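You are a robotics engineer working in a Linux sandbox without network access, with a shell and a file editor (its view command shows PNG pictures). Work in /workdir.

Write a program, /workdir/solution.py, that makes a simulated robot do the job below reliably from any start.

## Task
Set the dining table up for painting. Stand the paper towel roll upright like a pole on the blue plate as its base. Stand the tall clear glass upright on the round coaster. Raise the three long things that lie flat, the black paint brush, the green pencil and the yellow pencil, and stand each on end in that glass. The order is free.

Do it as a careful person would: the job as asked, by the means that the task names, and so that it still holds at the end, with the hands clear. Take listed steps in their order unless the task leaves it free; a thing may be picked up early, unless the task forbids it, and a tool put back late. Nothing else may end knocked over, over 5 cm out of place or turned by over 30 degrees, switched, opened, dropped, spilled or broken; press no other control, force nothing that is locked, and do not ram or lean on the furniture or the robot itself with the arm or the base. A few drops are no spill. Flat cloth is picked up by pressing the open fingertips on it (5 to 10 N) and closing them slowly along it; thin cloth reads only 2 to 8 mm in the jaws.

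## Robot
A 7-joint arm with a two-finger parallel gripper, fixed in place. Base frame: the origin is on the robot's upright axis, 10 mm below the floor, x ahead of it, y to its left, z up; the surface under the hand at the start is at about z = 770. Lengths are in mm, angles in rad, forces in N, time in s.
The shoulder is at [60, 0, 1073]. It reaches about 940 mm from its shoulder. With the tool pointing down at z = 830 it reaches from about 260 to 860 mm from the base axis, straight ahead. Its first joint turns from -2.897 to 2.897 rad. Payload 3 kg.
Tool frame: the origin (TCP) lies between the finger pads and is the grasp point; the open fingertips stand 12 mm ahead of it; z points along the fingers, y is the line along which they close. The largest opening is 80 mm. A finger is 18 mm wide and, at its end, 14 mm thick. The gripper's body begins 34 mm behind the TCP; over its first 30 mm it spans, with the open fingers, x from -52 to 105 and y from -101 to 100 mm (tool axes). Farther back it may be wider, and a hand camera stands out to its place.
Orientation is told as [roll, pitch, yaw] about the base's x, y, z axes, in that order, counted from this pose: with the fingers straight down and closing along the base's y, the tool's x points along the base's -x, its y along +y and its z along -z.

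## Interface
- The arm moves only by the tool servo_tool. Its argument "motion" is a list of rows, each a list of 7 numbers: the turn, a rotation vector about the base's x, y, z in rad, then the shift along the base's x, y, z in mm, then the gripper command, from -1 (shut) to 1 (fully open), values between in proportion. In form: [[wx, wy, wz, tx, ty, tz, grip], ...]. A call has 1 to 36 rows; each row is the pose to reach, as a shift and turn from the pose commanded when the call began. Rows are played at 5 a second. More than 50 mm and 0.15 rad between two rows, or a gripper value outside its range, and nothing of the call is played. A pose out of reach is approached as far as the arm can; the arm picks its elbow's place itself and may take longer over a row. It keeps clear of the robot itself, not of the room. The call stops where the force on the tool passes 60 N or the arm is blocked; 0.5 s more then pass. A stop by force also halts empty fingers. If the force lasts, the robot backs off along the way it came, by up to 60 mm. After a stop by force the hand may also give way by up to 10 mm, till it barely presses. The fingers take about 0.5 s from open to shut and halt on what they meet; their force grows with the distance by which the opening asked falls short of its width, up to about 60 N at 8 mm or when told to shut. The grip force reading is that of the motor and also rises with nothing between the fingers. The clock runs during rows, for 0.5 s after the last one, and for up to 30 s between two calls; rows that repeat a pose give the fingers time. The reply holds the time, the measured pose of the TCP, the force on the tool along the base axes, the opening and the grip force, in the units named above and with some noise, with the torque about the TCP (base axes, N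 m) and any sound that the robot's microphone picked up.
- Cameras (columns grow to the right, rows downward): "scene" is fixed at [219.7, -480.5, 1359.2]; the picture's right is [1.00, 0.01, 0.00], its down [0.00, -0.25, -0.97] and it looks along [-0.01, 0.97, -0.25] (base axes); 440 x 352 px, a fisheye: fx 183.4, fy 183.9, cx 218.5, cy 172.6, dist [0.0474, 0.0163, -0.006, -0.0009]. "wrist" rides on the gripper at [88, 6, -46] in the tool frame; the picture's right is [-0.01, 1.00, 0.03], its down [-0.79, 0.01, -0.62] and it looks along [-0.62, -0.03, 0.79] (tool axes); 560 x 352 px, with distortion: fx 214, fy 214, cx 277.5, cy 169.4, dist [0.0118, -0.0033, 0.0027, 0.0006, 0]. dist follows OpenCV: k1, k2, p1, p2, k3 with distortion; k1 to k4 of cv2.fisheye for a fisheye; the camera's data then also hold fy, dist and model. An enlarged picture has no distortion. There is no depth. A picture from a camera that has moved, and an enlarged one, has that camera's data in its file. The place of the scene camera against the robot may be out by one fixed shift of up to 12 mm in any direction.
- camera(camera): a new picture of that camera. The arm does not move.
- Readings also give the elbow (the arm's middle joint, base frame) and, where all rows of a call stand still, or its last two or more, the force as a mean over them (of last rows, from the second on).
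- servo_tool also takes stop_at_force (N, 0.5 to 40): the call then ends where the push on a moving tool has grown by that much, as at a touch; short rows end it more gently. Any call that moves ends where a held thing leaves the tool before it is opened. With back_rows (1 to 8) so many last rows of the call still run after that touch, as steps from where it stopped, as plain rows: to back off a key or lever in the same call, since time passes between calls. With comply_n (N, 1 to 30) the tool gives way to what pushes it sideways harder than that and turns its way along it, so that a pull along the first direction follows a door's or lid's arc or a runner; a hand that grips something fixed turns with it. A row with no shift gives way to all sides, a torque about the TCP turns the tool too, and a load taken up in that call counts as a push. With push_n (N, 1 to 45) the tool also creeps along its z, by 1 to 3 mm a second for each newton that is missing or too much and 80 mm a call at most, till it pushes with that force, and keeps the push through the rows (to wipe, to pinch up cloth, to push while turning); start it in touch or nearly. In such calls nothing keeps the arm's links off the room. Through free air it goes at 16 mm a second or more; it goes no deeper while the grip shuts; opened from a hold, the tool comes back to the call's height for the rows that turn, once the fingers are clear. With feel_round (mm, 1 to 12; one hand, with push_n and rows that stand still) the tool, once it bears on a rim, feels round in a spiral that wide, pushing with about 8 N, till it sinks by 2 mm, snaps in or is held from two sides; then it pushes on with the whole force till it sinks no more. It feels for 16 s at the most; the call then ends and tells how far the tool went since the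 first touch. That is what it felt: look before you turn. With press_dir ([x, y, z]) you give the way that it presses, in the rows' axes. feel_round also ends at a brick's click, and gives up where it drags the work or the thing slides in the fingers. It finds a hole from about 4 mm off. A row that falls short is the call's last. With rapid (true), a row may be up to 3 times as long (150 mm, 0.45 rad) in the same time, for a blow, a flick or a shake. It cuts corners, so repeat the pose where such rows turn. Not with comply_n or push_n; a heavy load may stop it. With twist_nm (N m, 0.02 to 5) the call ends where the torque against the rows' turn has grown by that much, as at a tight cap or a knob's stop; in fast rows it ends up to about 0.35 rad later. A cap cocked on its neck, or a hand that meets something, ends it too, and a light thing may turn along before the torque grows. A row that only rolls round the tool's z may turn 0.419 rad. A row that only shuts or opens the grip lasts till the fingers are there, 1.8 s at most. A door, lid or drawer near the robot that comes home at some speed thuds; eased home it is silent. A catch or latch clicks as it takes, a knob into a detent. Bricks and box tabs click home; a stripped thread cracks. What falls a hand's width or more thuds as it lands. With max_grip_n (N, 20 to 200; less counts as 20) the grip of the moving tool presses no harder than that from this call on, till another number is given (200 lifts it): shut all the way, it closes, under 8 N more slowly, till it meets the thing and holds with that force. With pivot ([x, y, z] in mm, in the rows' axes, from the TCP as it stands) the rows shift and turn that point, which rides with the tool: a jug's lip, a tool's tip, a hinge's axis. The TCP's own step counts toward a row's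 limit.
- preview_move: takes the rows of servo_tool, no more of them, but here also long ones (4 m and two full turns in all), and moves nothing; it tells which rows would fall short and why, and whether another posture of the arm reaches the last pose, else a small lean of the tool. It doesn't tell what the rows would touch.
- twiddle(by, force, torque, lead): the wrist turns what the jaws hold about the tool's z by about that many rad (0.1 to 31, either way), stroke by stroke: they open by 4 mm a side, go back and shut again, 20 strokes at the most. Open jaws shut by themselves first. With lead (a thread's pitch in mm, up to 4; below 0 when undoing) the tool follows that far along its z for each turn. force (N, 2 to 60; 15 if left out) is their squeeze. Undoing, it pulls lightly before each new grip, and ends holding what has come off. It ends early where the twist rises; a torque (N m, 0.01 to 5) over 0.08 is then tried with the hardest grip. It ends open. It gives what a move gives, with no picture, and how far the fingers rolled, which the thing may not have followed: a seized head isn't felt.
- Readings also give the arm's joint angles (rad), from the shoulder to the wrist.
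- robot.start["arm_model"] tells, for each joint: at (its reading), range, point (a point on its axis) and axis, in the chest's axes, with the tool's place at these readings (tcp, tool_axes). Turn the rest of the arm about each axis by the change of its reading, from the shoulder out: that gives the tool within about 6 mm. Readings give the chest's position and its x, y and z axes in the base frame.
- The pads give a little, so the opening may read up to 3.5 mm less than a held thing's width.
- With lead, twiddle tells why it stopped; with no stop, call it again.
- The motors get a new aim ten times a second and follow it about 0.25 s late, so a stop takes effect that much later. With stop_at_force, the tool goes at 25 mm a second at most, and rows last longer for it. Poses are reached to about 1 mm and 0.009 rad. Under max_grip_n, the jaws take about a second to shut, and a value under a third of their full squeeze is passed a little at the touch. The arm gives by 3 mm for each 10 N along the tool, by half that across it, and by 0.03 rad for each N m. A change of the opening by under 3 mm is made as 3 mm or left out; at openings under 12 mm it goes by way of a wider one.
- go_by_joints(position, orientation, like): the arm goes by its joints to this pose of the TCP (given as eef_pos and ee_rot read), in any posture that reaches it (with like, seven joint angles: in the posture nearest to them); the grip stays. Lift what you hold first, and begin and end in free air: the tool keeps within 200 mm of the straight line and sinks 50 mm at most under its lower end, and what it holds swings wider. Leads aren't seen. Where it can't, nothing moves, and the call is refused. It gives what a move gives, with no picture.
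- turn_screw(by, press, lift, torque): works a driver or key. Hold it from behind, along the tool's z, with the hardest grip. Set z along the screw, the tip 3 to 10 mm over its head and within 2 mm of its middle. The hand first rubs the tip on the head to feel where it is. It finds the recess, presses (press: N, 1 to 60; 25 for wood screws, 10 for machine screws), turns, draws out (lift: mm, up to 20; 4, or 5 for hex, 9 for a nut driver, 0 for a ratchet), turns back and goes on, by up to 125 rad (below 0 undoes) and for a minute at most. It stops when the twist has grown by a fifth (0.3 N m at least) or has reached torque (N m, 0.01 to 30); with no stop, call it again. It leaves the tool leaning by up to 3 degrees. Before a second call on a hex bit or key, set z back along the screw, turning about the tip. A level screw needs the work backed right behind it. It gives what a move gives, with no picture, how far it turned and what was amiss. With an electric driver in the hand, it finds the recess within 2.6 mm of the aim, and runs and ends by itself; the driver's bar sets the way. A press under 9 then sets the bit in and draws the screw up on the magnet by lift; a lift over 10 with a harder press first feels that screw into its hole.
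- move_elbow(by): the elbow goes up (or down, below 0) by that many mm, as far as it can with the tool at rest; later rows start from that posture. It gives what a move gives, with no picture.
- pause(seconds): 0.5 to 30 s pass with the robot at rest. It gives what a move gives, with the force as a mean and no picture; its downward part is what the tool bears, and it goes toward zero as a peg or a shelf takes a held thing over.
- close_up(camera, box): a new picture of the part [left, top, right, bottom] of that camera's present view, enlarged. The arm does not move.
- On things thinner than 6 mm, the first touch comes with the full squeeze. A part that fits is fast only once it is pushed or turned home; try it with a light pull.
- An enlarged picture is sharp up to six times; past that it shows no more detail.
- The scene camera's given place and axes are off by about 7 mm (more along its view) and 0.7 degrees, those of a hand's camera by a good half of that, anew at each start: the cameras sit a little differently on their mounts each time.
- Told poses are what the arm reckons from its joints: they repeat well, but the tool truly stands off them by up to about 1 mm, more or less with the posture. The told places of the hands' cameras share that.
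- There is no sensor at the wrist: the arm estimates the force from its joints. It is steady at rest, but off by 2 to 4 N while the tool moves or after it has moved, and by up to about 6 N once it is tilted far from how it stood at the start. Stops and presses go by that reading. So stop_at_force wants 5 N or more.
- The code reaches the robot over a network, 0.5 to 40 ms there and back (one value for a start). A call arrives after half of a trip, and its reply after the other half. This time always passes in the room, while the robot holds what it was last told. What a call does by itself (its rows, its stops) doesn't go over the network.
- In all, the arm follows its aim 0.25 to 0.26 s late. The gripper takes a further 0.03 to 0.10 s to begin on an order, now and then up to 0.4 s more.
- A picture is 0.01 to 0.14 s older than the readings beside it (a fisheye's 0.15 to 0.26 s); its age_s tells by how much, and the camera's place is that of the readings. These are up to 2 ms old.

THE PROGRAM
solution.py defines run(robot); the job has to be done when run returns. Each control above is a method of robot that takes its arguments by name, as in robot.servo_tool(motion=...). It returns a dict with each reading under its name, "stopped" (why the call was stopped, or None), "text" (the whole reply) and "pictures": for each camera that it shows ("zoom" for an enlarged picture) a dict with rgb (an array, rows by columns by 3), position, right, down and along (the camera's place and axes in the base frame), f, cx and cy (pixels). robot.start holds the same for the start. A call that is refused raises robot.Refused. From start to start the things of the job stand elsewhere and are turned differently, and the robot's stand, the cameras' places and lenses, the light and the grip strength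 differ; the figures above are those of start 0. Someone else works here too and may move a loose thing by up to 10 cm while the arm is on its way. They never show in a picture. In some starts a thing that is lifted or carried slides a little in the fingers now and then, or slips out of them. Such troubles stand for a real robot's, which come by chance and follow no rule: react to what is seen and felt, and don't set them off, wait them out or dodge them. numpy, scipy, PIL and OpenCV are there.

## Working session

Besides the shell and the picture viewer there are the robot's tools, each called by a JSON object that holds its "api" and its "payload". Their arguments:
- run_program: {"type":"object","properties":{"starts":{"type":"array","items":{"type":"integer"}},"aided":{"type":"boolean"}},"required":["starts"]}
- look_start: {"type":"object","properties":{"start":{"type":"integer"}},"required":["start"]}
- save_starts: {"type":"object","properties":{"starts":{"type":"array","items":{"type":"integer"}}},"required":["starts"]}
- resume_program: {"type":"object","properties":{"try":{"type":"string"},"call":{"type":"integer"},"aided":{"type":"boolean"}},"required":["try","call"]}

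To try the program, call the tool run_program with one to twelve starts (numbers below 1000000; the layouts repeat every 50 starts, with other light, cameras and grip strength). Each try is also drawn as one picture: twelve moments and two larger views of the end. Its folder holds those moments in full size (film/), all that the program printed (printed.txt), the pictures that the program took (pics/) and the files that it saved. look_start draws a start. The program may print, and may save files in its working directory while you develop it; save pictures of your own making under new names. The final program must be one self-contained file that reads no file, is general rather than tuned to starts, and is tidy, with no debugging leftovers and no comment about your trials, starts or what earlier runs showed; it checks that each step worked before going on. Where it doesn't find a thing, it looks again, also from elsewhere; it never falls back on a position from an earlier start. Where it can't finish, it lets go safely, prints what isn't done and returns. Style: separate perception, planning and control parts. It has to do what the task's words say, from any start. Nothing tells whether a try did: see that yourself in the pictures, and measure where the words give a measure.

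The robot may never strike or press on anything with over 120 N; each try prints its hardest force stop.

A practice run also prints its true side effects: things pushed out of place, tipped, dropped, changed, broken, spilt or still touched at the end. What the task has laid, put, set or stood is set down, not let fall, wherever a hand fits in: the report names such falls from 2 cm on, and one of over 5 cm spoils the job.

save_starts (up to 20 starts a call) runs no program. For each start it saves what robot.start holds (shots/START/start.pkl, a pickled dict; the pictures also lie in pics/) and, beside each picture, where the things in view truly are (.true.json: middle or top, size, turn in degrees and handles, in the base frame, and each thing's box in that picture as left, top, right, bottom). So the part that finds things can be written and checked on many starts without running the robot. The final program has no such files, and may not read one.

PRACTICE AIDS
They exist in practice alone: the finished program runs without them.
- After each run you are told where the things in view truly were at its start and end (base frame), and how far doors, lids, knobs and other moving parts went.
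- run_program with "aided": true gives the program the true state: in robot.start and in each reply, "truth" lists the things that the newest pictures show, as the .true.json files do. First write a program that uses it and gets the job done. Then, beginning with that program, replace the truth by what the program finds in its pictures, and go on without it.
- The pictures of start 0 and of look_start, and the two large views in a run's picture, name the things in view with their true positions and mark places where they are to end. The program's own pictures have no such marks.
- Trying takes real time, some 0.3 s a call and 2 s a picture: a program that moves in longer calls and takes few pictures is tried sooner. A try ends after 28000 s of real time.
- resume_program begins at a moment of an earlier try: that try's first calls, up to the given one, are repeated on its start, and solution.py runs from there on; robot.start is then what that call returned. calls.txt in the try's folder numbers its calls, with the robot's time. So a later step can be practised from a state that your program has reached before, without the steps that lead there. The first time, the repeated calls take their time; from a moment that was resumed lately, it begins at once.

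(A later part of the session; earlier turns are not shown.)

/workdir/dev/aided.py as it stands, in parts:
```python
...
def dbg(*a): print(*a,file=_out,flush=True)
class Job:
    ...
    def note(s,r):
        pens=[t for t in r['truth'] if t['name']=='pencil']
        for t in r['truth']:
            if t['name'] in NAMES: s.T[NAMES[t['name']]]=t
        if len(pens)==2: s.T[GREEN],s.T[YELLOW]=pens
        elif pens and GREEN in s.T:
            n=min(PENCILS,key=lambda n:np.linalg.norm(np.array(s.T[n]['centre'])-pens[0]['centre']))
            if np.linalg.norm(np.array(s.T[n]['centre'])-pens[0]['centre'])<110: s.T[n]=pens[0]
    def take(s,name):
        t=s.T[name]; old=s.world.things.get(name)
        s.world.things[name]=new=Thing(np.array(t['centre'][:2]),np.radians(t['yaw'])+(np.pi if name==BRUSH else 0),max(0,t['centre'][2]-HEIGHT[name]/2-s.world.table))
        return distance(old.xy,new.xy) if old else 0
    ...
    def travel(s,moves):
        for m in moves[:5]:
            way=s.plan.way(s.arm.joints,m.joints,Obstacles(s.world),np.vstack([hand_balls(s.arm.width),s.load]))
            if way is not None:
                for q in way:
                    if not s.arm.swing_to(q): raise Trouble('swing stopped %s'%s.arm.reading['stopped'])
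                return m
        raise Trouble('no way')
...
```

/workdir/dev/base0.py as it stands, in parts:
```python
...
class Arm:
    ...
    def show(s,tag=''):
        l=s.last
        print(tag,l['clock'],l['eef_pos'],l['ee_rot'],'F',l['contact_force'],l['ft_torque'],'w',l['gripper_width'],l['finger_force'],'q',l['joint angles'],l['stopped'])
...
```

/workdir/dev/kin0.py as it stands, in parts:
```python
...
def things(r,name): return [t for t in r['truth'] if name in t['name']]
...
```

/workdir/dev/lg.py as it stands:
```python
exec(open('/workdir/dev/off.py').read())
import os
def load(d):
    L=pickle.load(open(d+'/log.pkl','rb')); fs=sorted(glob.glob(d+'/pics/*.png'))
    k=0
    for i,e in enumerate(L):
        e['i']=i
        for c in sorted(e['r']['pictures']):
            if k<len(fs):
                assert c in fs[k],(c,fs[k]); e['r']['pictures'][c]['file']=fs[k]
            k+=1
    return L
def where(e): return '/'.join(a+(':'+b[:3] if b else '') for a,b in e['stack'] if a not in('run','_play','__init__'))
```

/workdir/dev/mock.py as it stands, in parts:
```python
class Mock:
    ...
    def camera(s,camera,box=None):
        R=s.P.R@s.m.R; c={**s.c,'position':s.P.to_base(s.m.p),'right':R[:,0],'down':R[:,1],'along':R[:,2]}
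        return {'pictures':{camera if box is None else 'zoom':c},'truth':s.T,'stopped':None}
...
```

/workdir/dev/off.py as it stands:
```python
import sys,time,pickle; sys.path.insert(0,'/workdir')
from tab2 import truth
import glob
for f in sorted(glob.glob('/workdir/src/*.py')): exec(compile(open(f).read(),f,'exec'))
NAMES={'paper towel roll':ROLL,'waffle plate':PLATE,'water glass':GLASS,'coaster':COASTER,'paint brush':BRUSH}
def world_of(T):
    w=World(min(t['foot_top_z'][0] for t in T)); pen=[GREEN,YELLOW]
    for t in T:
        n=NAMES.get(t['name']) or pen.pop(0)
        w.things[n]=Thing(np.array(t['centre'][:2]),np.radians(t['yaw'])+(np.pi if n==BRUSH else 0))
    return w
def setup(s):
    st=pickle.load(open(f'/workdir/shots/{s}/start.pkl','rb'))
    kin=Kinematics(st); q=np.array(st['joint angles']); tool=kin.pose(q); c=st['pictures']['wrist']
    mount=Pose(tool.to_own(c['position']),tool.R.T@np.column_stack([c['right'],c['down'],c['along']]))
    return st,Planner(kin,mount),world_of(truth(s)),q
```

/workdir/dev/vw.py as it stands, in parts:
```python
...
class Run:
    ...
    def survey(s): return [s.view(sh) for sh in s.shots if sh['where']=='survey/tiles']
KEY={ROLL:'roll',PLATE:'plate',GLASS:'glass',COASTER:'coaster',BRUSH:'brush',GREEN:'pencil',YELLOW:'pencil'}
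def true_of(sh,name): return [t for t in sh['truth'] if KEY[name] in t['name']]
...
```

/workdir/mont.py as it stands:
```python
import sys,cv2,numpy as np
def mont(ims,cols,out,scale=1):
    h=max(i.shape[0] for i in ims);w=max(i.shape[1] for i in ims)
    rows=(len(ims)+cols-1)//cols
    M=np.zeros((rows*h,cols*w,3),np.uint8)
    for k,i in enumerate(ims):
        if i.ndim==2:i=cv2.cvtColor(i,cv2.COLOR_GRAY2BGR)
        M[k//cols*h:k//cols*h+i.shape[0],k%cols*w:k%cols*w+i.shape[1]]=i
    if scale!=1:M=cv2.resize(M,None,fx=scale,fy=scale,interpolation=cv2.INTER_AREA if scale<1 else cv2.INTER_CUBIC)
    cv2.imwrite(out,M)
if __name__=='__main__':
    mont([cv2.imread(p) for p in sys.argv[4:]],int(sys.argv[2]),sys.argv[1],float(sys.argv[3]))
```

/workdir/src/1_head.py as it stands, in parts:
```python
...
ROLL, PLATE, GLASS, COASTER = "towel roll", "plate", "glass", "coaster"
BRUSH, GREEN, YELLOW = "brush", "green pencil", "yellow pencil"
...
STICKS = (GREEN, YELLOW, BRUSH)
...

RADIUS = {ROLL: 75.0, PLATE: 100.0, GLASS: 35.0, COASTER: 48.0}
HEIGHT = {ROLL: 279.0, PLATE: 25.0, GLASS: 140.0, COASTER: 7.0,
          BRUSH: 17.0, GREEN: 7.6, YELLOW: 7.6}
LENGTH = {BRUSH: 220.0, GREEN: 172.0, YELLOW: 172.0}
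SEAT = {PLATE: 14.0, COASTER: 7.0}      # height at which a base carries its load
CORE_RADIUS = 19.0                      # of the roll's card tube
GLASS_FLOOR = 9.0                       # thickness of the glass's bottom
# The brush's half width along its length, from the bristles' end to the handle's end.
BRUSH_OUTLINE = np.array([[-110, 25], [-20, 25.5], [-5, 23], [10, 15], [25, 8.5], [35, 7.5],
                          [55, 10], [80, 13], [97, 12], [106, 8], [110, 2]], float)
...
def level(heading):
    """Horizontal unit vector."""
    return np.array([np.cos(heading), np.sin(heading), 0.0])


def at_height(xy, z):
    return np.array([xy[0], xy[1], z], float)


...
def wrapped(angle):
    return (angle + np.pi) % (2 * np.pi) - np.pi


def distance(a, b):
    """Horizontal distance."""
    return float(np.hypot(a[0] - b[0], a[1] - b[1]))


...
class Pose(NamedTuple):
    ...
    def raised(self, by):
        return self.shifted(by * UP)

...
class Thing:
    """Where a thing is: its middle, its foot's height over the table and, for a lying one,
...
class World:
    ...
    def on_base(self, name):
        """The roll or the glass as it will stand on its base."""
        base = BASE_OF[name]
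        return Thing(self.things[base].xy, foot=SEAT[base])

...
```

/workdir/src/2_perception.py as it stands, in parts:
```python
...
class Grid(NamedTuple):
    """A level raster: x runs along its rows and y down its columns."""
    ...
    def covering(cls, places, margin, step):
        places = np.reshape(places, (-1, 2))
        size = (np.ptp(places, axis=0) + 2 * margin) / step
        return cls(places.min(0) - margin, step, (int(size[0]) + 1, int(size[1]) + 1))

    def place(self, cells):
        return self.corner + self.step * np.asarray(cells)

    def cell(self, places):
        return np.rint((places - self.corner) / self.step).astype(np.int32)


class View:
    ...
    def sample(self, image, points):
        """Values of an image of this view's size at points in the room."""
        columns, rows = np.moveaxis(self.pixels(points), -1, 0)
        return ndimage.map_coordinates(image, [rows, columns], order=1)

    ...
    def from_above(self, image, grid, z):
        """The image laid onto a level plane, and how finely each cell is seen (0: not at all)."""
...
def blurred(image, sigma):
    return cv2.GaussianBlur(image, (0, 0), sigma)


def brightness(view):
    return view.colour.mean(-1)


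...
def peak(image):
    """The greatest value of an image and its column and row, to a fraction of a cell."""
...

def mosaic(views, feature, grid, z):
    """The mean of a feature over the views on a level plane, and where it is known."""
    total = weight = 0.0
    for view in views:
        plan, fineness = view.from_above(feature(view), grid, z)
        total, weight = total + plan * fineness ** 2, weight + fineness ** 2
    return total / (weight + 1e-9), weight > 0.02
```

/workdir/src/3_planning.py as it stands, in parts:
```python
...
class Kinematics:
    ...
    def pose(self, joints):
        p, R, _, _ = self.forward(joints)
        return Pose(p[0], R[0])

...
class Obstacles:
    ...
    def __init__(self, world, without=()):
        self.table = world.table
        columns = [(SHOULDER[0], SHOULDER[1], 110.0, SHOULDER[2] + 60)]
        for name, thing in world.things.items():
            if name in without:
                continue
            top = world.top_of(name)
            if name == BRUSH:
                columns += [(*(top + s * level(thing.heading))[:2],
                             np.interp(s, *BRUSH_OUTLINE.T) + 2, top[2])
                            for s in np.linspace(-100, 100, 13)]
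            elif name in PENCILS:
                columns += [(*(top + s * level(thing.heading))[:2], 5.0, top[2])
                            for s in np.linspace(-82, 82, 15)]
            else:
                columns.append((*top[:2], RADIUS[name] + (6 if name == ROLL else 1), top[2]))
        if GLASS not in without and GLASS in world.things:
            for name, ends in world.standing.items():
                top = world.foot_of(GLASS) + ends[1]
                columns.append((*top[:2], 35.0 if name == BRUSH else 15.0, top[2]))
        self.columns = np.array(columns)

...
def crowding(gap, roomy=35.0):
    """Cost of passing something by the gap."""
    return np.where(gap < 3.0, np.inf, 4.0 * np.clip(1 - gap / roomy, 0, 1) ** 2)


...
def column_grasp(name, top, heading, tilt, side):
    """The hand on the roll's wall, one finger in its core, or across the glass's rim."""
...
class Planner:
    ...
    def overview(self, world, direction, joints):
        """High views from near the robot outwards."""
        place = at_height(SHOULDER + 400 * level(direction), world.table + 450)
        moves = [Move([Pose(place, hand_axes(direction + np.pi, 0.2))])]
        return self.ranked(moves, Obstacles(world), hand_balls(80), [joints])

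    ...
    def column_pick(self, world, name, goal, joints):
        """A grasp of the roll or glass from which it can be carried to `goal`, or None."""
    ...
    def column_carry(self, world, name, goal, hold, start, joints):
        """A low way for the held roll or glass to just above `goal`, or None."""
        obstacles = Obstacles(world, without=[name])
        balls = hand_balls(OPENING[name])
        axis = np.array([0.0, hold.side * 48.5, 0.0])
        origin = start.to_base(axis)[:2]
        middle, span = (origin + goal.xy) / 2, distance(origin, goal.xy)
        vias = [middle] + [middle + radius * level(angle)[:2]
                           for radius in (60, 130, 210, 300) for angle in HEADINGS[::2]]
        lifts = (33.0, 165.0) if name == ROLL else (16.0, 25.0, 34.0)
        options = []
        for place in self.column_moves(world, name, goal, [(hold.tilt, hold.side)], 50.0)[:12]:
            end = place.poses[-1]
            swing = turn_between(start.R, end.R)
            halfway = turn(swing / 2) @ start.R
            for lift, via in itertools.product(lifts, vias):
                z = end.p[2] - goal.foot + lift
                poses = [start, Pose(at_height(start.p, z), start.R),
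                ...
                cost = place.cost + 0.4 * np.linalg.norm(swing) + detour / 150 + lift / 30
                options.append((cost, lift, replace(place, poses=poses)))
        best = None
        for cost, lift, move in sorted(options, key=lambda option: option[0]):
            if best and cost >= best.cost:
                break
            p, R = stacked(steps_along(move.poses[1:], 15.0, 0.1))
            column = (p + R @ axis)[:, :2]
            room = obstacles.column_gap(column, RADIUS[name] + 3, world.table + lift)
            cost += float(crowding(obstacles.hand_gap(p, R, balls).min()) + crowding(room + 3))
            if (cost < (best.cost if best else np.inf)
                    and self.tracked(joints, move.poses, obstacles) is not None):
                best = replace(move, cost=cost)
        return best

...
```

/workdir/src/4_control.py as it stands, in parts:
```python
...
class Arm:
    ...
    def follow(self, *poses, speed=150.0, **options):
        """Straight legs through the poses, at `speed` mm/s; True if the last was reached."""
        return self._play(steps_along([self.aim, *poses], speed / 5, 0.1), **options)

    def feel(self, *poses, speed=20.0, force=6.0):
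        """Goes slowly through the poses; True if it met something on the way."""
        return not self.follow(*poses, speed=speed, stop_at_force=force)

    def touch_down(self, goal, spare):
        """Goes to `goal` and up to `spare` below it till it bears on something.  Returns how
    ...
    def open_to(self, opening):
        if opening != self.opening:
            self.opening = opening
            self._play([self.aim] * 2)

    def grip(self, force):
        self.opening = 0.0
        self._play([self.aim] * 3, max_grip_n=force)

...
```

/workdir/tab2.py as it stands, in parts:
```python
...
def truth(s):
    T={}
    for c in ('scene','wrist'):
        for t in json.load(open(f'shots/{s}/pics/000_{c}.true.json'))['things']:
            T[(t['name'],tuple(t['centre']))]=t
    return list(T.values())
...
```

View /workdir/v/a.png

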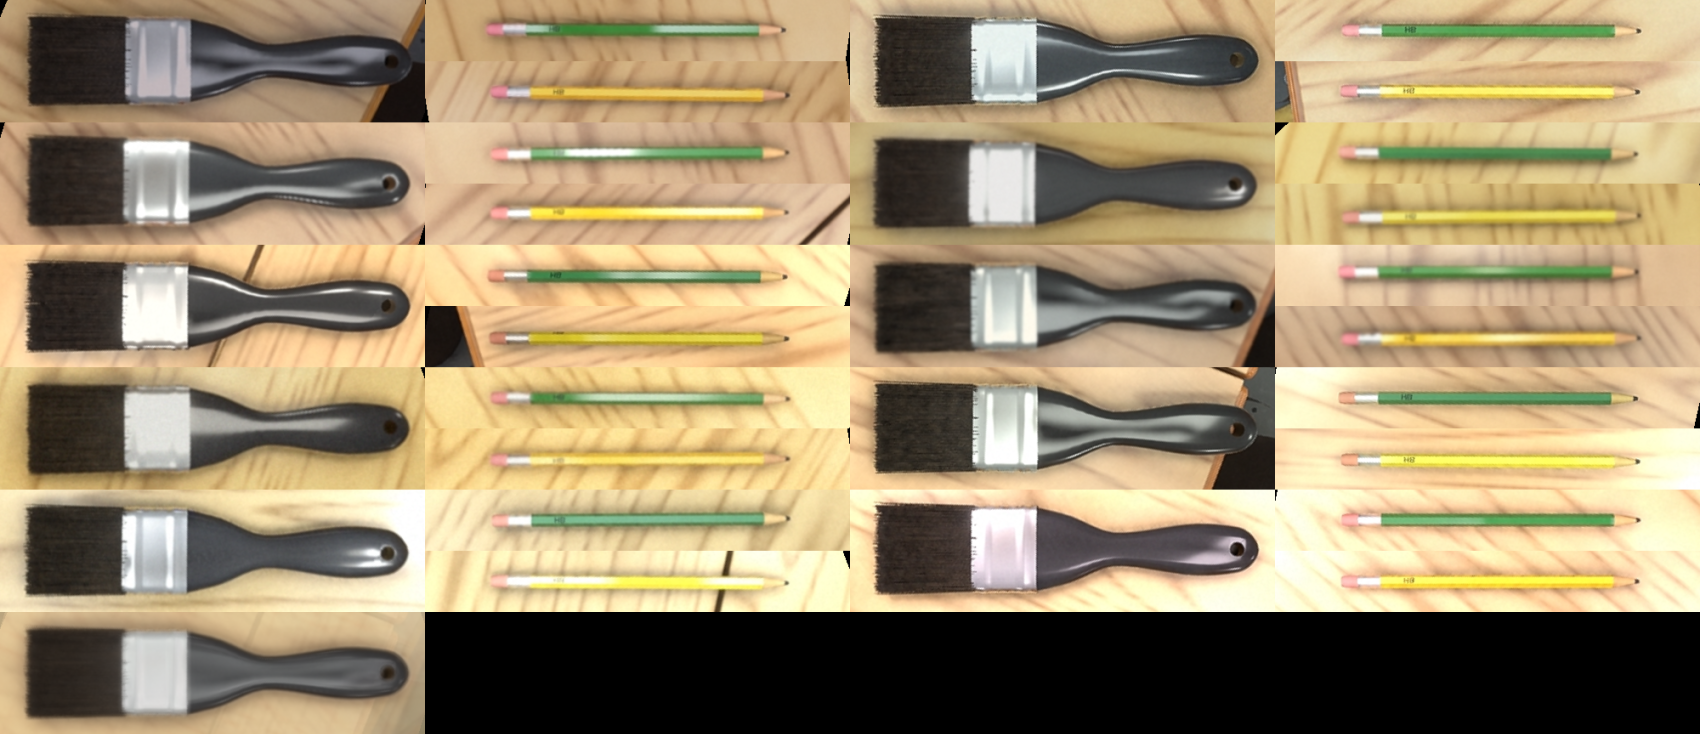

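```bash
cd /workdir && python3 - <<'E'
s=open('/workdir/src/1_head.py').read()
a=s.index('BRUSH_OUTLINE ='); b=s.index('UP = ')
s=s[:a]+'''BRUSH_OUTLINE = np.array([[-108, 26.5], [-14, 25], [5, 19.5], [21, 13], [33, 10], [45, 11],
                          [69, 15], [85, 15.5], [101, 14], [109, 10], [114, 2]], float)
FERRULE = (-52.0, -14.0)                # where the brush's metal band begins and ends
PAINTED = 135.0                         # length of a pencil's coloured part

'''+s[b:]
s=s.replace('''GLASS_FLOOR = 9.0 ''','''RING = {GLASS: 34.5, COASTER: 37.5}     # radius of the dark line that each of them shows
GLASS_FLOOR = 9.0 ''')
open('/workdir/src/1_head.py','w').write(s)
s=open('/workdir/src/2_perception.py').read()
a=s.index('def mosaic(')
s=s[:a]+'''# ---- things on the table ---------------------------------------------------------------------

def ramp(values, low, high):
    return np.clip((values - low) / (high - low), 0, 1)


def coolness(view):
    return blurred(view.colour[..., 2] - view.colour[..., 0], 0.8)


def blueness(view):
    return ramp(coolness(view), 0.15, 0.5)


def paint_of(name):
    """A feature in which a pencil's paint stands out against wood."""
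    mix = np.float32({GREEN: (-1, 1, 0), YELLOW: (0.2, 0.8, -1)}[name])
    return lambda view: view.colour @ mix


def mosaic(views, feature, grid, z):
    """The mean of a feature over the views on a level plane, and where it is known."""
    total = weight = 0.0
    for view in views:
        plan, fineness = view.from_above(feature(view), grid, z)
        total, weight = total + plan * fineness ** 2, weight + fineness ** 2
    return total / (weight + 1e-9), np.float32(weight > 0.02)


def offsets(reach, step):
    """The cells of a square filter, as complex numbers in mm from its middle."""
    line = step * np.arange(-int(reach / step) - 1, int(reach / step) + 2)
    return line + 1j * line[:, None]


def filtered(image, kernel):
    return cv2.filter2D(np.float32(image), -1, np.float32(kernel), borderType=cv2.BORDER_CONSTANT)


def band_mean(plan, known, step, inner, outer):
    """Mean of what is known between two radii round each cell; 0 where that is very little."""
    radius = np.abs(offsets(outer, step))
    band = ramp(radius, inner - step, inner) - ramp(radius, outer, outer + step)
    band /= band.sum()
    return filtered(plan * known, band) / np.maximum(filtered(known, band), 0.15)


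def ring_map(views, grid, z, radius):
    """For each cell, how clearly the views show a thin dark ring round it (up to 1)."""
    total = weight = 0.0
    for view in views:
        plan, fineness = view.from_above(brightness(view), grid, z)
        fineness = np.minimum(cv2.erode(fineness, np.ones((3, 3))), 1.0) ** 2
        plan = blurred(plan, 1.0)
        bend = np.stack([cv2.Sobel(plan, -1, 2, 0) - cv2.Sobel(plan, -1, 0, 2),
                         2 * cv2.Sobel(plan, -1, 1, 1)])
        total = total + bend * (fineness / (cv2.magnitude(*bend) + 0.04))
        weight = weight + fineness
    cells = offsets(radius + grid.step, grid.step)
    ring = ramp(np.abs(np.abs(cells) - radius), grid.step, 0)
    ring = ring / ring.sum() * np.exp(2j * np.angle(cells))
    return ((filtered(total[0], ring.real) + filtered(total[1], ring.imag))
            / np.hypot(filtered(weight, np.abs(ring)), 0.2))


def round_thing_map(views, name, grid, z):
    """For each cell, how well the views show the thing's top there, at the height z."""
    if name in RING:
        return ring_map(views, grid, z, RING[name])
    if name == PLATE:
        blue, known = mosaic(views, blueness, grid, z)
        return (band_mean(blue - 0.5, known, grid.step, RADIUS[name] - 7, RADIUS[name] - 1)
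                - band_mean(blue - 0.5, known, grid.step, RADIUS[name] + 1, RADIUS[name] + 7))
    light, known = mosaic(views, lambda view: ramp(brightness(view), 4.2, 4.9), grid, z)
    return (band_mean(light - 0.5, known, grid.step, CORE_RADIUS + 3, CORE_RADIUS + 14)
            - band_mean(light - 0.5, known, grid.step, 11.0, CORE_RADIUS + 0.5))


def roll_body_map(views, grid, table, area):
    """For each cell, how far all views agree on a pale column standing there."""
    wood = np.median(mosaic(views, coolness, grid, table)[0][area])

    def paleness(view):
        return (ramp(coolness(view), 0.85 * wood, 0.5 * wood) * (1 - blueness(view))
                * ramp(brightness(view), 4.2, 4.6) - 0.5)

    return 2 * np.mean([band_mean(*mosaic(views, paleness, grid, table + height), grid.step,
                                  0.0, RADIUS[ROLL]) for height in (10, 50, 100, 170, 250)], 0)


def stick_plan(views, name, grid, z):
    """Where the stick's colour shows (up to 0.5), doesn't (-0.5) or is not known (0)."""
    if name == BRUSH:
        light, known = mosaic(views, lambda view: view.colour[..., 0].copy(), grid, z)
        wood = np.percentile(light[known > 0], 65) if known.any() else 0.0
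        return (ramp(wood - light, 0.3, 0.9) - 0.5) * known
    paint, known = mosaic(views, paint_of(name), grid, z)
    patch = np.ones((int(7 / grid.step) * 2 + 1,) * 2)
    paint = cv2.morphologyEx(np.where(known, paint, 9), cv2.MORPH_TOPHAT, patch)
    return (ramp(paint, 0.06, 0.24) - 0.5) * known


def stick_pattern(name, cells):
    """Weights of places (along + 1j * across) at which the stick's colour should or shouldn't
    show."""
    along, across = cells.real, np.abs(cells.imag)
    if name == BRUSH:
        ends = np.maximum(BRUSH_OUTLINE[0, 0] - along, along - BRUSH_OUTLINE[-1, 0])
        outside = np.maximum(across - np.interp(along, *BRUSH_OUTLINE.T), ends)
        band = (FERRULE[0] < along) & (along < FERRULE[1])
        inside, around = (outside < 0) & ~band, ((outside > 0) | band) & (outside < 10)
    else:
        inside = (np.abs(along) < PAINTED / 2) & (across < 3)
        around = (np.abs(along) < PAINTED / 2 + 22) & (across < 9) & ~inside
        around = around * np.where(across < 3, 3.0, across > 4.5)
    return inside / inside.sum() - around / around.sum()


def fit_stick(views, name, table, guess):
    """The stick's place near a guess, and how well it fits there."""
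    grid = Grid.covering(guess.xy, LENGTH[name] / 2 + 30, 0.8)
    z = table + 0.6 * HEIGHT[name]
    plan = blurred(stick_plan(views, name, grid, z), 1.0)
    cells = offsets(LENGTH[name] / 2 + 15, 1.3)
    weights = stick_pattern(name, cells)
    cells, weights = cells[weights != 0], weights[weights != 0]

    def misfit(change):
        places = cells * np.exp(1j * (guess.heading + change[2] / 60))
        u, v = guess.xy + change[:2] - grid.corner
        return -weights @ ndimage.map_coordinates(
            plan, np.array([places.imag + v, places.real + u]) / grid.step, order=1)

    best = optimize.minimize(misfit, np.zeros(3), method="Nelder-Mead", options={
        "initial_simplex": np.vstack([np.zeros(3), 3 * np.eye(3)]), "xatol": 0.05, "fatol": 1e-4})
    return -best.fun, Thing(guess.xy + best.x[:2], guess.heading + best.x[2] / 60)


def search_stick(views, name, grid, table, area):
    plan = stick_plan(views, name, grid, table + 0.6 * HEIGHT[name])
    cells = offsets(LENGTH[name] / 2 + 15, grid.step)
    found = []
    for heading in np.arange(72) * np.pi / (36 if name == BRUSH else 72):
        fit, cell = peak(filtered(plan, stick_pattern(name, cells * np.exp(-1j * heading))) * area)
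        found.append((fit, Thing(grid.place(cell), heading)))
    return fit_stick(views, name, table, max(found, key=lambda pair: pair[0])[1])


def search(views, name, table, outline, margin, foot=0.0):
    """The likeliest place of a thing within `margin` of an outline, and how well it fits."""
    wide = np.ptp(outline, axis=0).max() + 2 * margin > 600
    step = 2.0 if name in STICKS else 1.5 if wide else 1.0
    grid = Grid.covering(outline, margin + RADIUS.get(name, 110.0) + 15, step)
    area = grid.near(outline, margin)
    if name in STICKS:
        return search_stick(views, name, grid, table, area)
    fit, cell = peak(round_thing_map(views, name, grid, table + foot + HEIGHT[name]) * area)
    return fit, Thing(grid.place(cell), foot=foot)


def search_roll_body(views, table, outline, margin):
    grid = Grid.covering(outline, margin + RADIUS[ROLL], 6.0)
    area = grid.near(outline, margin)
    fit, cell = peak(roll_body_map(views, grid, table, area) * area)
    return fit, Thing(grid.place(cell))


'''
s=s.replace('''    def cell(self, places):
        return np.rint((places - self.corner) / self.step).astype(np.int32)
''','''    def near(self, outline, margin):
        """Which cells lie within the margin of a convex outline."""
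        outside = np.ones(self.size[::-1], np.uint8)
        corners = (np.reshape(outline, (-1, 2)) - self.corner) / self.step
        cv2.fillConvexPoly(outside, np.int32(np.rint(corners)), 0)
        return cv2.distanceTransform(outside, cv2.DIST_L2, 5) * self.step <= margin
''')
open('/workdir/src/2_perception.py','w').write(s)
E
cat >> dev/vw.py <<'E'
def err(name,th,T):
    c=[t for t in T if KEY[name] in t['name']]
    if not c: return 'none'
    t=min(c,key=lambda t:distance(t['centre'],th.xy)); d=th.xy-t['centre'][:2]
    if name not in STICKS: return '%.1f'%np.hypot(*d)
    h=np.radians(t['yaw'])+np.pi*(name==BRUSH); a=wrapped(th.heading-h) if name==BRUSH else wrapped(2*(th.heading-h))/2
    return '%.0f/%.1f/%.1f'%(d@level(h)[:2],d@level(h+np.pi/2)[:2],np.degrees(a))
E
cat > dev/t_survey.py <<'E'
exec(open('/workdir/dev/vw.py').read())
for d in sys.argv[1:]:
    r=Run(d); V=r.survey(); T=truth(int(d.split('start')[1])%50); t=time.time(); o=[]
    for n in KEY:
        f,th=search_roll_body(V,r.z,r.outline,100) if n==ROLL else search(V,n,r.z,r.outline,60)
        o.append('%s %.2f %s'%(n[:3],f,err(n,th,T)))
    print(d[9:],' | '.join(o),'%.0fs'%(time.time()-t))
E
export OMP_NUM_THREADS=1 OPENBLAS_NUM_THREADS=1; python3 dev/t_survey.py runs/013_start{0,1,10,2,26,3,5,6} > /tmp/a & python3 dev/t_survey.py runs/012_start{12,27,34,42} runs/011_start36 runs/013_start{8,9}; wait; cat /tmp/a
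```

```text
start12 tow 0.72 200.5 | pla 0.75 3.2 | gla 0.84 1.0 | coa 0.78 1.3 | bru 0.81 -2/0.2/-0.7 | gre 0.90 5/-0.5/-0.1 | yel 0.89 6/-0.2/0.0 9s
start27 tow 0.99 24.6 | pla 0.83 2.3 | gla 0.74 1.5 | coa 0.76 1.0 | bru 0.85 -1/0.8/-0.0 | gre 0.84 4/-0.2/-0.3 | yel 0.80 6/0.5/-0.2 8s
start34 tow 0.96 40.2 | pla 0.67 4.2 | gla 0.36 911.0 | coa 0.74 0.8 | bru 0.79 -0/-1.3/0.1 | gre 0.83 5/2.0/-0.5 | yel 0.84 5/-1.1/0.4 6s
start42 tow 0.96 57.0 | pla 0.76 3.2 | gla 0.83 2.1 | coa 0.80 1.4 | bru 0.88 1/0.2/-0.5 | gre 0.86 4/-1.1/0.0 | yel 0.82 8/-2.9/-1.1 8s
start36 tow 0.92 143.6 | pla 0.72 4.8 | gla 0.83 0.6 | coa 0.74 0.5 | bru 0.86 -1/-1.0/0.1 | gre 0.86 5/-0.1/-0.3 | yel 0.80 6/0.4/-0.5 7s
start8 tow 0.95 62.1 | pla 0.54 2.3 | gla 0.64 1.9 | coa 0.80 0.8 | bru 0.83 -2/-0.7/0.2 | gre 0.89 4/-0.3/0.2 | yel 0.84 6/-0.0/-0.1 8s
start9 tow 0.88 30.7 | pla 0.75 2.0 | gla 0.92 0.3 | coa 0.75 1.5 | bru 0.85 0/0.7/0.4 | gre 0.90 6/-0.5/-0.5 | yel 0.86 5/0.6/0.8 7s
start0 tow 1.00 98.3 | pla 0.76 2.8 | gla 0.72 2.0 | coa 0.66 1.7 | bru 0.84 -0/-0.6/-0.0 | gre 0.89 3/-1.9/0.7 | yel 0.88 7/2.1/1.0 9s
start1 tow 0.97 26.9 | pla 0.59 3.3 | gla 0.92 1.1 | coa 0.83 0.7 | bru 0.88 -0/-0.6/-0.0 | gre 0.87 5/0.6/0.1 | yel 0.89 6/-0.9/0.0 7s
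start10 tow 0.93 44.6 | pla 0.73 4.2 | gla 0.51 443.3 | coa 0.75 2.8 | bru 0.82 -1/1.4/-0.4 | gre 0.88 8/-0.3/-0.0 | yel 0.92 8/1.0/0.5 8s
start2 tow 0.95 10.1 | pla 0.79 4.5 | gla 0.80 1.1 | coa 0.78 1.6 | bru 0.80 -0/-1.3/0.3 | gre 0.83 6/0.3/-0.5 | yel 0.82 5/-1.0/-0.1 7s
start26 tow 0.93 10.7 | pla 0.76 3.2 | gla 0.74 1.3 | coa 0.75 1.3 | bru 0.76 -1/-0.9/-0.1 | gre 0.89 4/-0.8/-0.4 | yel 0.90 6/1.4/-0.4 8s
start3 tow 0.92 20.1 | pla 0.76 4.1 | gla 0.90 0.9 | coa 0.76 0.4 | bru 0.89 0/0.2/0.1 | gre 0.85 3/-0.7/0.3 | yel 0.87 7/0.9/0.1 7s
start5 tow 0.96 13.2 | pla 0.77 1.8 | gla 0.84 2.0 | coa 0.78 1.8 | bru 0.87 -2/-0.4/-0.8 | gre 0.85 5/-2.3/-0.4 | yel 0.87 7/-2.2/-0.0 7s
start6 tow 0.95 67.8 | pla 0.74 2.1 | gla 0.81 0.8 | coa 0.69 1.4 | bru 0.90 0/0.2/-0.3 | gre 0.89 4/-0.8/0.4 | yel 0.90 6/0.2/-0.6 8s
```

```bash
cd /workdir && cat > /tmp/p.py <<'E'
exec(open('/workdir/dev/vw.py').read())
ims=[]
for d in sorted(glob.glob('runs/013_*'))[:6]:
    if d.endswith('t10'): continue
    r=Run(d)
    for w,k,n,R in (('column:tow/locate:pla/shot',1,PLATE,(88,112)),('column:tow/locate:tow/shot',1,ROLL,(66,90)),('column:tow/locate:tow/shot',1,ROLL,(10,34)),('column:tow/shot',0,ROLL,(66,90))):
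        sh=[s for s in r.shots if s['where']==w][k]; v=r.view(sh); t=true_of(sh,n)[0]
        A,Rr=np.meshgrid(np.linspace(0,2*np.pi,400),np.arange(*R,.2)); P=at_height(t['centre'],r.z+HEIGHT[n])+Rr[...,None]*np.stack([np.cos(A),np.sin(A),0*A],-1)
        im=np.stack([v.sample(v.bgr[...,k],P) for k in range(3)],-1); im[::20,::6]=(0,0,255); ims.append(im)
mont(ims,4,'v/a.png')
E
python3 /tmp/p.py
```

```text
(no output)
```

View /workdir/v/a.png

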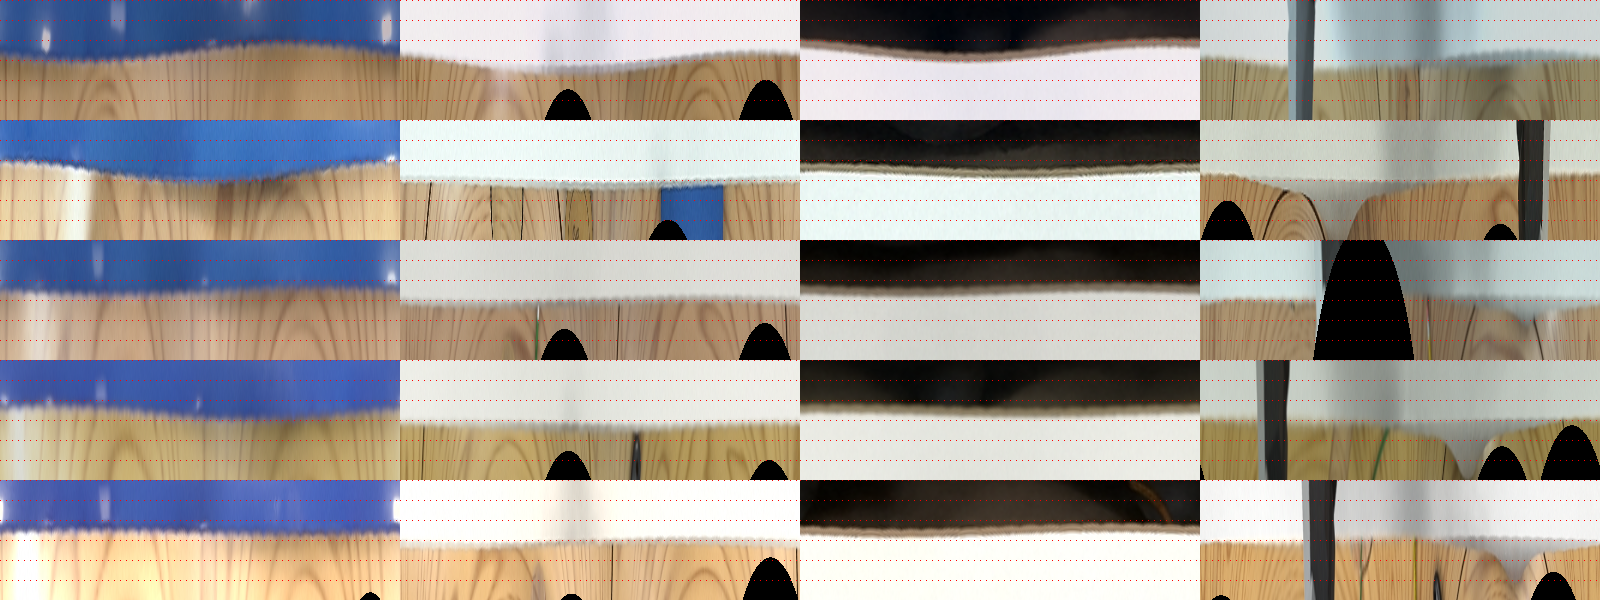

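```bash
cd /workdir && python3 - <<'E'
s=open('/workdir/src/1_head.py').read()
s=s.replace('RADIUS = {ROLL: 75.0','RADIUS = {ROLL: 80.0').replace('CORE_RADIUS = 19.0','CORE_RADIUS = 20.5').replace('PLATE: 25.0, GLASS: 140','PLATE: 21.0, GLASS: 140')
open('/workdir/src/1_head.py','w').write(s)
s=open('/workdir/src/3_planning.py').read()
s=s.replace('RADIUS[name] + (6 if name == ROLL else 1), top[2]))','RADIUS[name] + 1, top[2] + 4 * (name == PLATE)))').replace('RADIUS[name] + 3, world.table + lift','RADIUS[name], world.table + lift').replace('crowding(room + 3)','crowding(room + 2)')
s=s.replace('lifts = (33.0, 165.0) if name == ROLL else (16.0, 25.0, 34.0)','lifts = (44.0, 175.0) if name == ROLL else (42.0,)')
open('/workdir/src/3_planning.py','w').write(s)
E
cat > dev/e5.py <<'E'

def run(robot):
    j=Job(robot); arm,w=j.arm,j.world
    for d in np.radians([0,-35,35,-70,70]):
        j.travel(j.plan.overview(w,d,arm.joints)); r=robot.camera(camera='wrist'); j.note(r)
        if sum(t['name'] in('paper towel roll','waffle plate') for t in r['truth'])==2: break
    w.table=min(t['foot_top_z'][0] for t in j.T.values())
    for n in j.T: j.take(n)
    home=w.things[ROLL]; rng=np.random.default_rng(1)
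    def st():
        j.note(arm.reading); return '%d%s'%(j.T[ROLL]['tilt'],tuple(int(x) for x in np.array(j.T[PLATE]['centre'][:2])-w.things[PLATE].xy))
    def move(goal,var):
        j.note(arm.reading); j.take(ROLL); j.take(PLATE)
        if var is None:
            w.things[ROLL].xy=w.things[PLATE].xy+(w.things[ROLL].xy-w.things[PLATE].xy)*min(4,j.T[ROLL]['tilt']*3/max(1,distance(w.things[ROLL].xy,w.things[PLATE].xy)))
        else: goal=w.on_base(ROLL); goal.xy=goal.xy+2.5*level(rng.uniform(0,7))[:2]
        pick=j.plan.column_pick(w,ROLL,goal,arm.joints); arm.open_to(76); j.travel([pick]); g=pick.poses[-1]; arm.follow(g.raised(35)); met=arm.feel(g); arm.grip(35)
        carry=j.plan.column_carry(w,ROLL,goal,pick,arm.aim,arm.joints)
        if not (arm.follow(carry.poses[1],speed=50) and arm.follow(*carry.poses[2:],speed=130)):
            print('slip'); arm.open_to(76); arm.follow(arm.aim.raised(60),speed=60); return
        o=[var,pick.tilt,'met'*met,arm.width,'held',st()]
        end=column_grasp(ROLL,at_height(goal.xy,w.table+goal.foot+279),carry.heading,pick.tilt,pick.side)
        o+=['touch %.1f'%(arm.touch_down(end,8) or -99),st()]
        if var in('B','D'):
            arm.feel(arm.aim.raised(-12),speed=6,force=10); o+=['press %.1f'%(arm.pose.p[2]-end.p[2]),arm.reading['contact_force'][2],st()]
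        if var in('C','D'):
            arm.open_to(arm.width+6); o+=['loose',st()]
        arm.open_to(76 if var=='A' else 68); o+=['open',st()]; arm.follow(arm.aim.raised(60),speed=60); o+=['end',st()]
        if var: dbg(*o)
    for var in 'ABCDBD':
        move(None,var); move(home,None)
E
cat src/1_head.py src/3_planning.py src/4_control.py dev/aided.py dev/e5.py > solution.py; cat > /tmp/tm.py <<'E'
exec(open('/workdir/dev/off.py').read()); exec(open('/workdir/dev/mock.py').read())
import os; os.chdir('/tmp'); exec(open('/workdir/dev/aided.py').read()); exec(open('/workdir/dev/e5.py').read()); os.chdir('/workdir')
for n in (5,9,6,3): run(Mock(n))
E
python3 /tmp/tm.py; head -3 /tmp/dbg.txt
```

```text
A 0.52  56.0 held 0(0, 0) touch -99.0 0(0, 0) open 0(0, 0) end 0(0, 0)
B 0.52  56.0 held 0(0, 0) touch -99.0 0(0, 0) press 0.0 0 0(0, 0) open 0(0, 0) end 0(0, 0)
C 0.52  56.0 held 0(0, 0) touch -99.0 0(0, 0) loose 0(0, 0) open 0(0, 0) end 0(0, 0)
```

{"api": "run_program", "payload": {"starts": [5,9,6,3], "aided": true}}

```text
start 5: the program ran to its end; ended at 236 s after 155 calls; force stops 0; side effects: waffle plate was pushed out of place; picture: runs/014_start5/film.png
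truly, at the start (base frame, mm): paper towel roll middle [943.0, 48.0, 901.0], turned -96.0 degrees; waffle plate middle [655.0, -207.0, 774.0], turned 60.0 degrees; water glass middle [801.0, 247.0, 831.0], turned 139.0 degrees; coaster middle [613.0, 292.0, 765.0], turned 6.0 degrees; paint brush middle [478.0, 23.0, 770.0], turned -17.0 degrees; pencil middle [764.0, 464.0, 765.0], turned 98.0 degrees; pencil middle [491.0, 314.0, 765.0], turned -49.0 degrees
truly, at the end (base frame, mm): paper towel roll middle [941.0, 40.0, 926.0], turned -139.0 degrees; waffle plate middle [883.0, -25.0, 774.0], turned 108.0 degrees; water glass middle [801.0, 247.0, 831.0], turned 139.0 degrees; coaster middle [613.0, 292.0, 765.0], turned 6.0 degrees; paint brush middle [478.0, 23.0, 770.0], turned -17.0 degrees; pencil middle [764.0, 464.0, 765.0], turned 98.0 degrees
slip

start 9: the program ran to its end; ended at 258 s after 147 calls; force stops 0; side effects: none; picture: runs/014_start9/film.png
truly, at the start (base frame, mm): paper towel roll middle [843.0, -16.0, 904.0], turned -44.0 degrees; waffle plate middle [580.0, -320.0, 777.0], turned -80.0 degrees; water glass middle [674.0, 296.0, 835.0], turned -114.0 degrees; coaster middle [725.0, 149.0, 768.0], turned 90.0 degrees; paint brush middle [564.0, -100.0, 773.0], turned 174.0 degrees; pencil middle [552.0, 417.0, 768.0], turned 63.0 degrees; pencil middle [480.0, 113.0, 768.0], turned -104.0 degrees
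truly, at the end (base frame, mm): paper towel roll middle [853.0, -21.0, 904.0], turned -137.0 degrees; waffle plate middle [582.0, -326.0, 777.0], turned -78.0 degrees; water glass middle [674.0, 296.0, 835.0], turned -114.0 degrees; coaster middle [725.0, 149.0, 768.0], turned 90.0 degrees; paint brush middle [564.0, -100.0, 773.0], turned 174.0 degrees; pencil middle [552.0, 417.0, 768.0], turned 63.0 degrees; pencil middle [480.0, 113.0, 768.0], turned -104.0 degrees

start 6: the program ran to its end; ended at 252 s after 154 calls; force stops 1, the hardest at 60 N; side effects: paper towel tipped; picture: runs/014_start6/film.png
truly, at the start (base frame, mm): paper towel roll middle [466.0, -777.0, 899.0], turned -102.0 degrees; waffle plate middle [220.0, -669.0, 772.0], turned -53.0 degrees; water glass middle [592.0, -357.0, 830.0], turned 99.0 degrees; coaster middle [588.0, -521.0, 763.0], turned -58.0 degrees; paint brush middle [190.0, -400.0, 768.0], turned 21.0 degrees; pencil middle [724.0, -208.0, 763.0], turned -107.0 degrees; pencil middle [565.0, -135.0, 763.0], turned -172.0 degrees
truly, at the end (base frame, mm): paper towel roll middle [381.0, -731.0, 854.0], turned -111.0 degrees; waffle plate middle [214.0, -674.0, 772.0], turned -53.0 degrees; water glass middle [592.0, -357.0, 830.0], turned 99.0 degrees; coaster middle [588.0, -521.0, 763.0], turned -58.0 degrees; paint brush middle [190.0, -400.0, 768.0], turned 21.0 degrees; pencil middle [724.0, -208.0, 763.0], turned -107.0 degrees; pencil middle [565.0, -135.0, 763.0], turned -172.0 degrees

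start 3: the program ran to its end; ended at 243 s after 145 calls; force stops 0; side effects: waffle plate was pushed out of place; picture: runs/014_start3/film.png
truly, at the start (base frame, mm): paper towel roll middle [842.0, 121.0, 901.0], turned -160.0 degrees; waffle plate middle [821.0, -248.0, 774.0], turned -179.0 degrees; water glass middle [686.0, 322.0, 832.0], turned 14.0 degrees; coaster middle [591.0, -99.0, 765.0], turned -6.0 degrees; paint brush middle [500.0, 74.0, 770.0], turned -108.0 degrees; pencil middle [557.0, 500.0, 765.0], turned -43.0 degrees; pencil middle [459.0, 254.0, 765.0], turned 21.0 degrees
truly, at the end (base frame, mm): paper towel roll middle [843.0, 120.0, 901.0], turned 143.0 degrees; waffle plate middle [819.0, -101.0, 774.0], turned 173.0 degrees; water glass middle [686.0, 322.0, 832.0], turned 14.0 degrees; coaster middle [591.0, -99.0, 765.0], turned -6.0 degrees; paint brush middle [500.0, 74.0, 770.0], turned -108.0 degrees; pencil middle [557.0, 500.0, 765.0], turned -43.0 degrees; pencil middle [459.0, 254.0, 765.0], turned 21.0 degrees
slip
```

```bash
cd /workdir && for s in 5 9 6 3; do echo == $s; cat runs/014_start$s/dbg.txt; done
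```

```text
== 5
A 0.52  55.2 held 3(0, 0) touch 2.0 3(-5, -8) open 3(-5, -8) end 3(-5, -8)
B 0.6  50.5 held 4(0, 0) touch 15.7 4(3, -11) press 15.9 -0.7 4(3, -10) open 5(3, -11) end 6(3, -11)
C 0.3  53.9 held 1(1, 0) touch 1.5 1(2, -3) loose 1(2, -3) open 1(2, -3) end 1(2, -3)
D 0.6  53.3 held 0(1, 2) touch 2.4 0(3, -1) press 1.3 0.3 1(3, -1) loose 1(3, -2) open 0(3, -2) end 0(3, -1)
D 0.6 met 52.1 held 5(-7, -10) touch 12.5 5(-6, -10) press 12.5 -1.7 5(-6, -10) loose 5(-6, -10) open 5(-6, -10) end 5(-6, -10)
== 9
A 0.15  51.0 held 1(0, 0) touch 1.1 1(-1, -2) open 1(-1, -2) end 1(-1, -2)
B 0.15  52.8 held 1(0, 0) touch 0.1 1(0, 0) press -0.4 -2.5 1(1, 0) open 2(2, -4) end 2(2, -4)
C 0.15  52.0 held 0(0, 0) touch 1.9 0(0, 2) loose 0(-1, 2) open 1(-1, 1) end 1(-1, 2)
D 0.15  54.1 held 1(0, 0) touch -2.5 2(2, 1) press -2.5 -1.5 2(2, 1) loose 1(3, 0) open 1(3, 0) end 1(3, 0)
B 0.15  51.2 held 0(0, 0) touch 2.3 0(0, 1) press 1.0 1.4 1(-1, 2) open 1(-1, 2) end 1(-1, 2)
D 0.15  52.8 held 1(0, 0) touch -2.1 1(-1, 0) press -2.6 -0.5 2(-1, 0) loose 2(0, 0) open 2(0, -1) end 1(0, -1)
== 6
A 0.52  52.0 held 1(0, 0) touch 7.0 1(-1, -1) open 1(-1, -1) end 5(-1, -1)
B 0.42  51.5 held 0(0, 0) touch 2.2 0(0, 0) press 2.2 -0.9 0(0, 0) open 1(0, 0) end 0(0, 0)
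C 0.52  52.0 held 0(0, 0) touch 2.2 0(0, 0) loose 0(0, 0) open 1(0, 0) end 1(0, 0)
D 0.52  51.8 held 0(0, 0) touch 2.2 0(-1, 0) press 1.9 -2.5 1(-1, -1) loose 0(-1, -1) open 1(-1, -1) end 1(-1, -1)
B 0.52  52.0 held 7(0, 0) touch 18.4 6(0, 0) press 18.3 0.2 6(-1, 0) open 5(-1, 0) end 10(-1, 0)
D 0.15  0.0 held 97(0, 0) touch -99.0 97(0, 0) press -19.9 -1.4 97(0, 0) loose 97(0, 0) open 97(0, 0) end 97(0, 0)
== 3
A 0.15  52.5 held 0(0, 0) touch 0.5 1(-1, 0) open 1(-2, 0) end 1(-2, 0)
B 0.15  52.5 held 0(0, 0) touch -0.4 0(0, -1) press -0.5 -1.5 0(-1, -1) open 0(-1, 0) end 0(-1, 0)
C 0.15  53.8 held 1(0, 0) touch 1.1 1(1, 0) loose 1(1, -1) open 1(1, -1) end 0(1, -1)
D 0.15 met 0.0 held 3(-1, 0) touch 26.4 2(1, 0) press 26.4 1.5 2(3, 0) loose 2(3, 0) open 2(3, 0) end 2(3, 0)
B 0.15 met 0.0 held 10(0, -26) touch -99.0 10(0, -26) press -19.8 2.2 10(0, -26) open 10(0, -26) end 10(0, -26)
D 0.15  52.2 held 1(0, 0) touch 0.3 1(0, 0) press 0.1 -2.2 1(-1, 0) loose 1(-2, 0) open 0(-2, 0) end 0(-2, 0)
```

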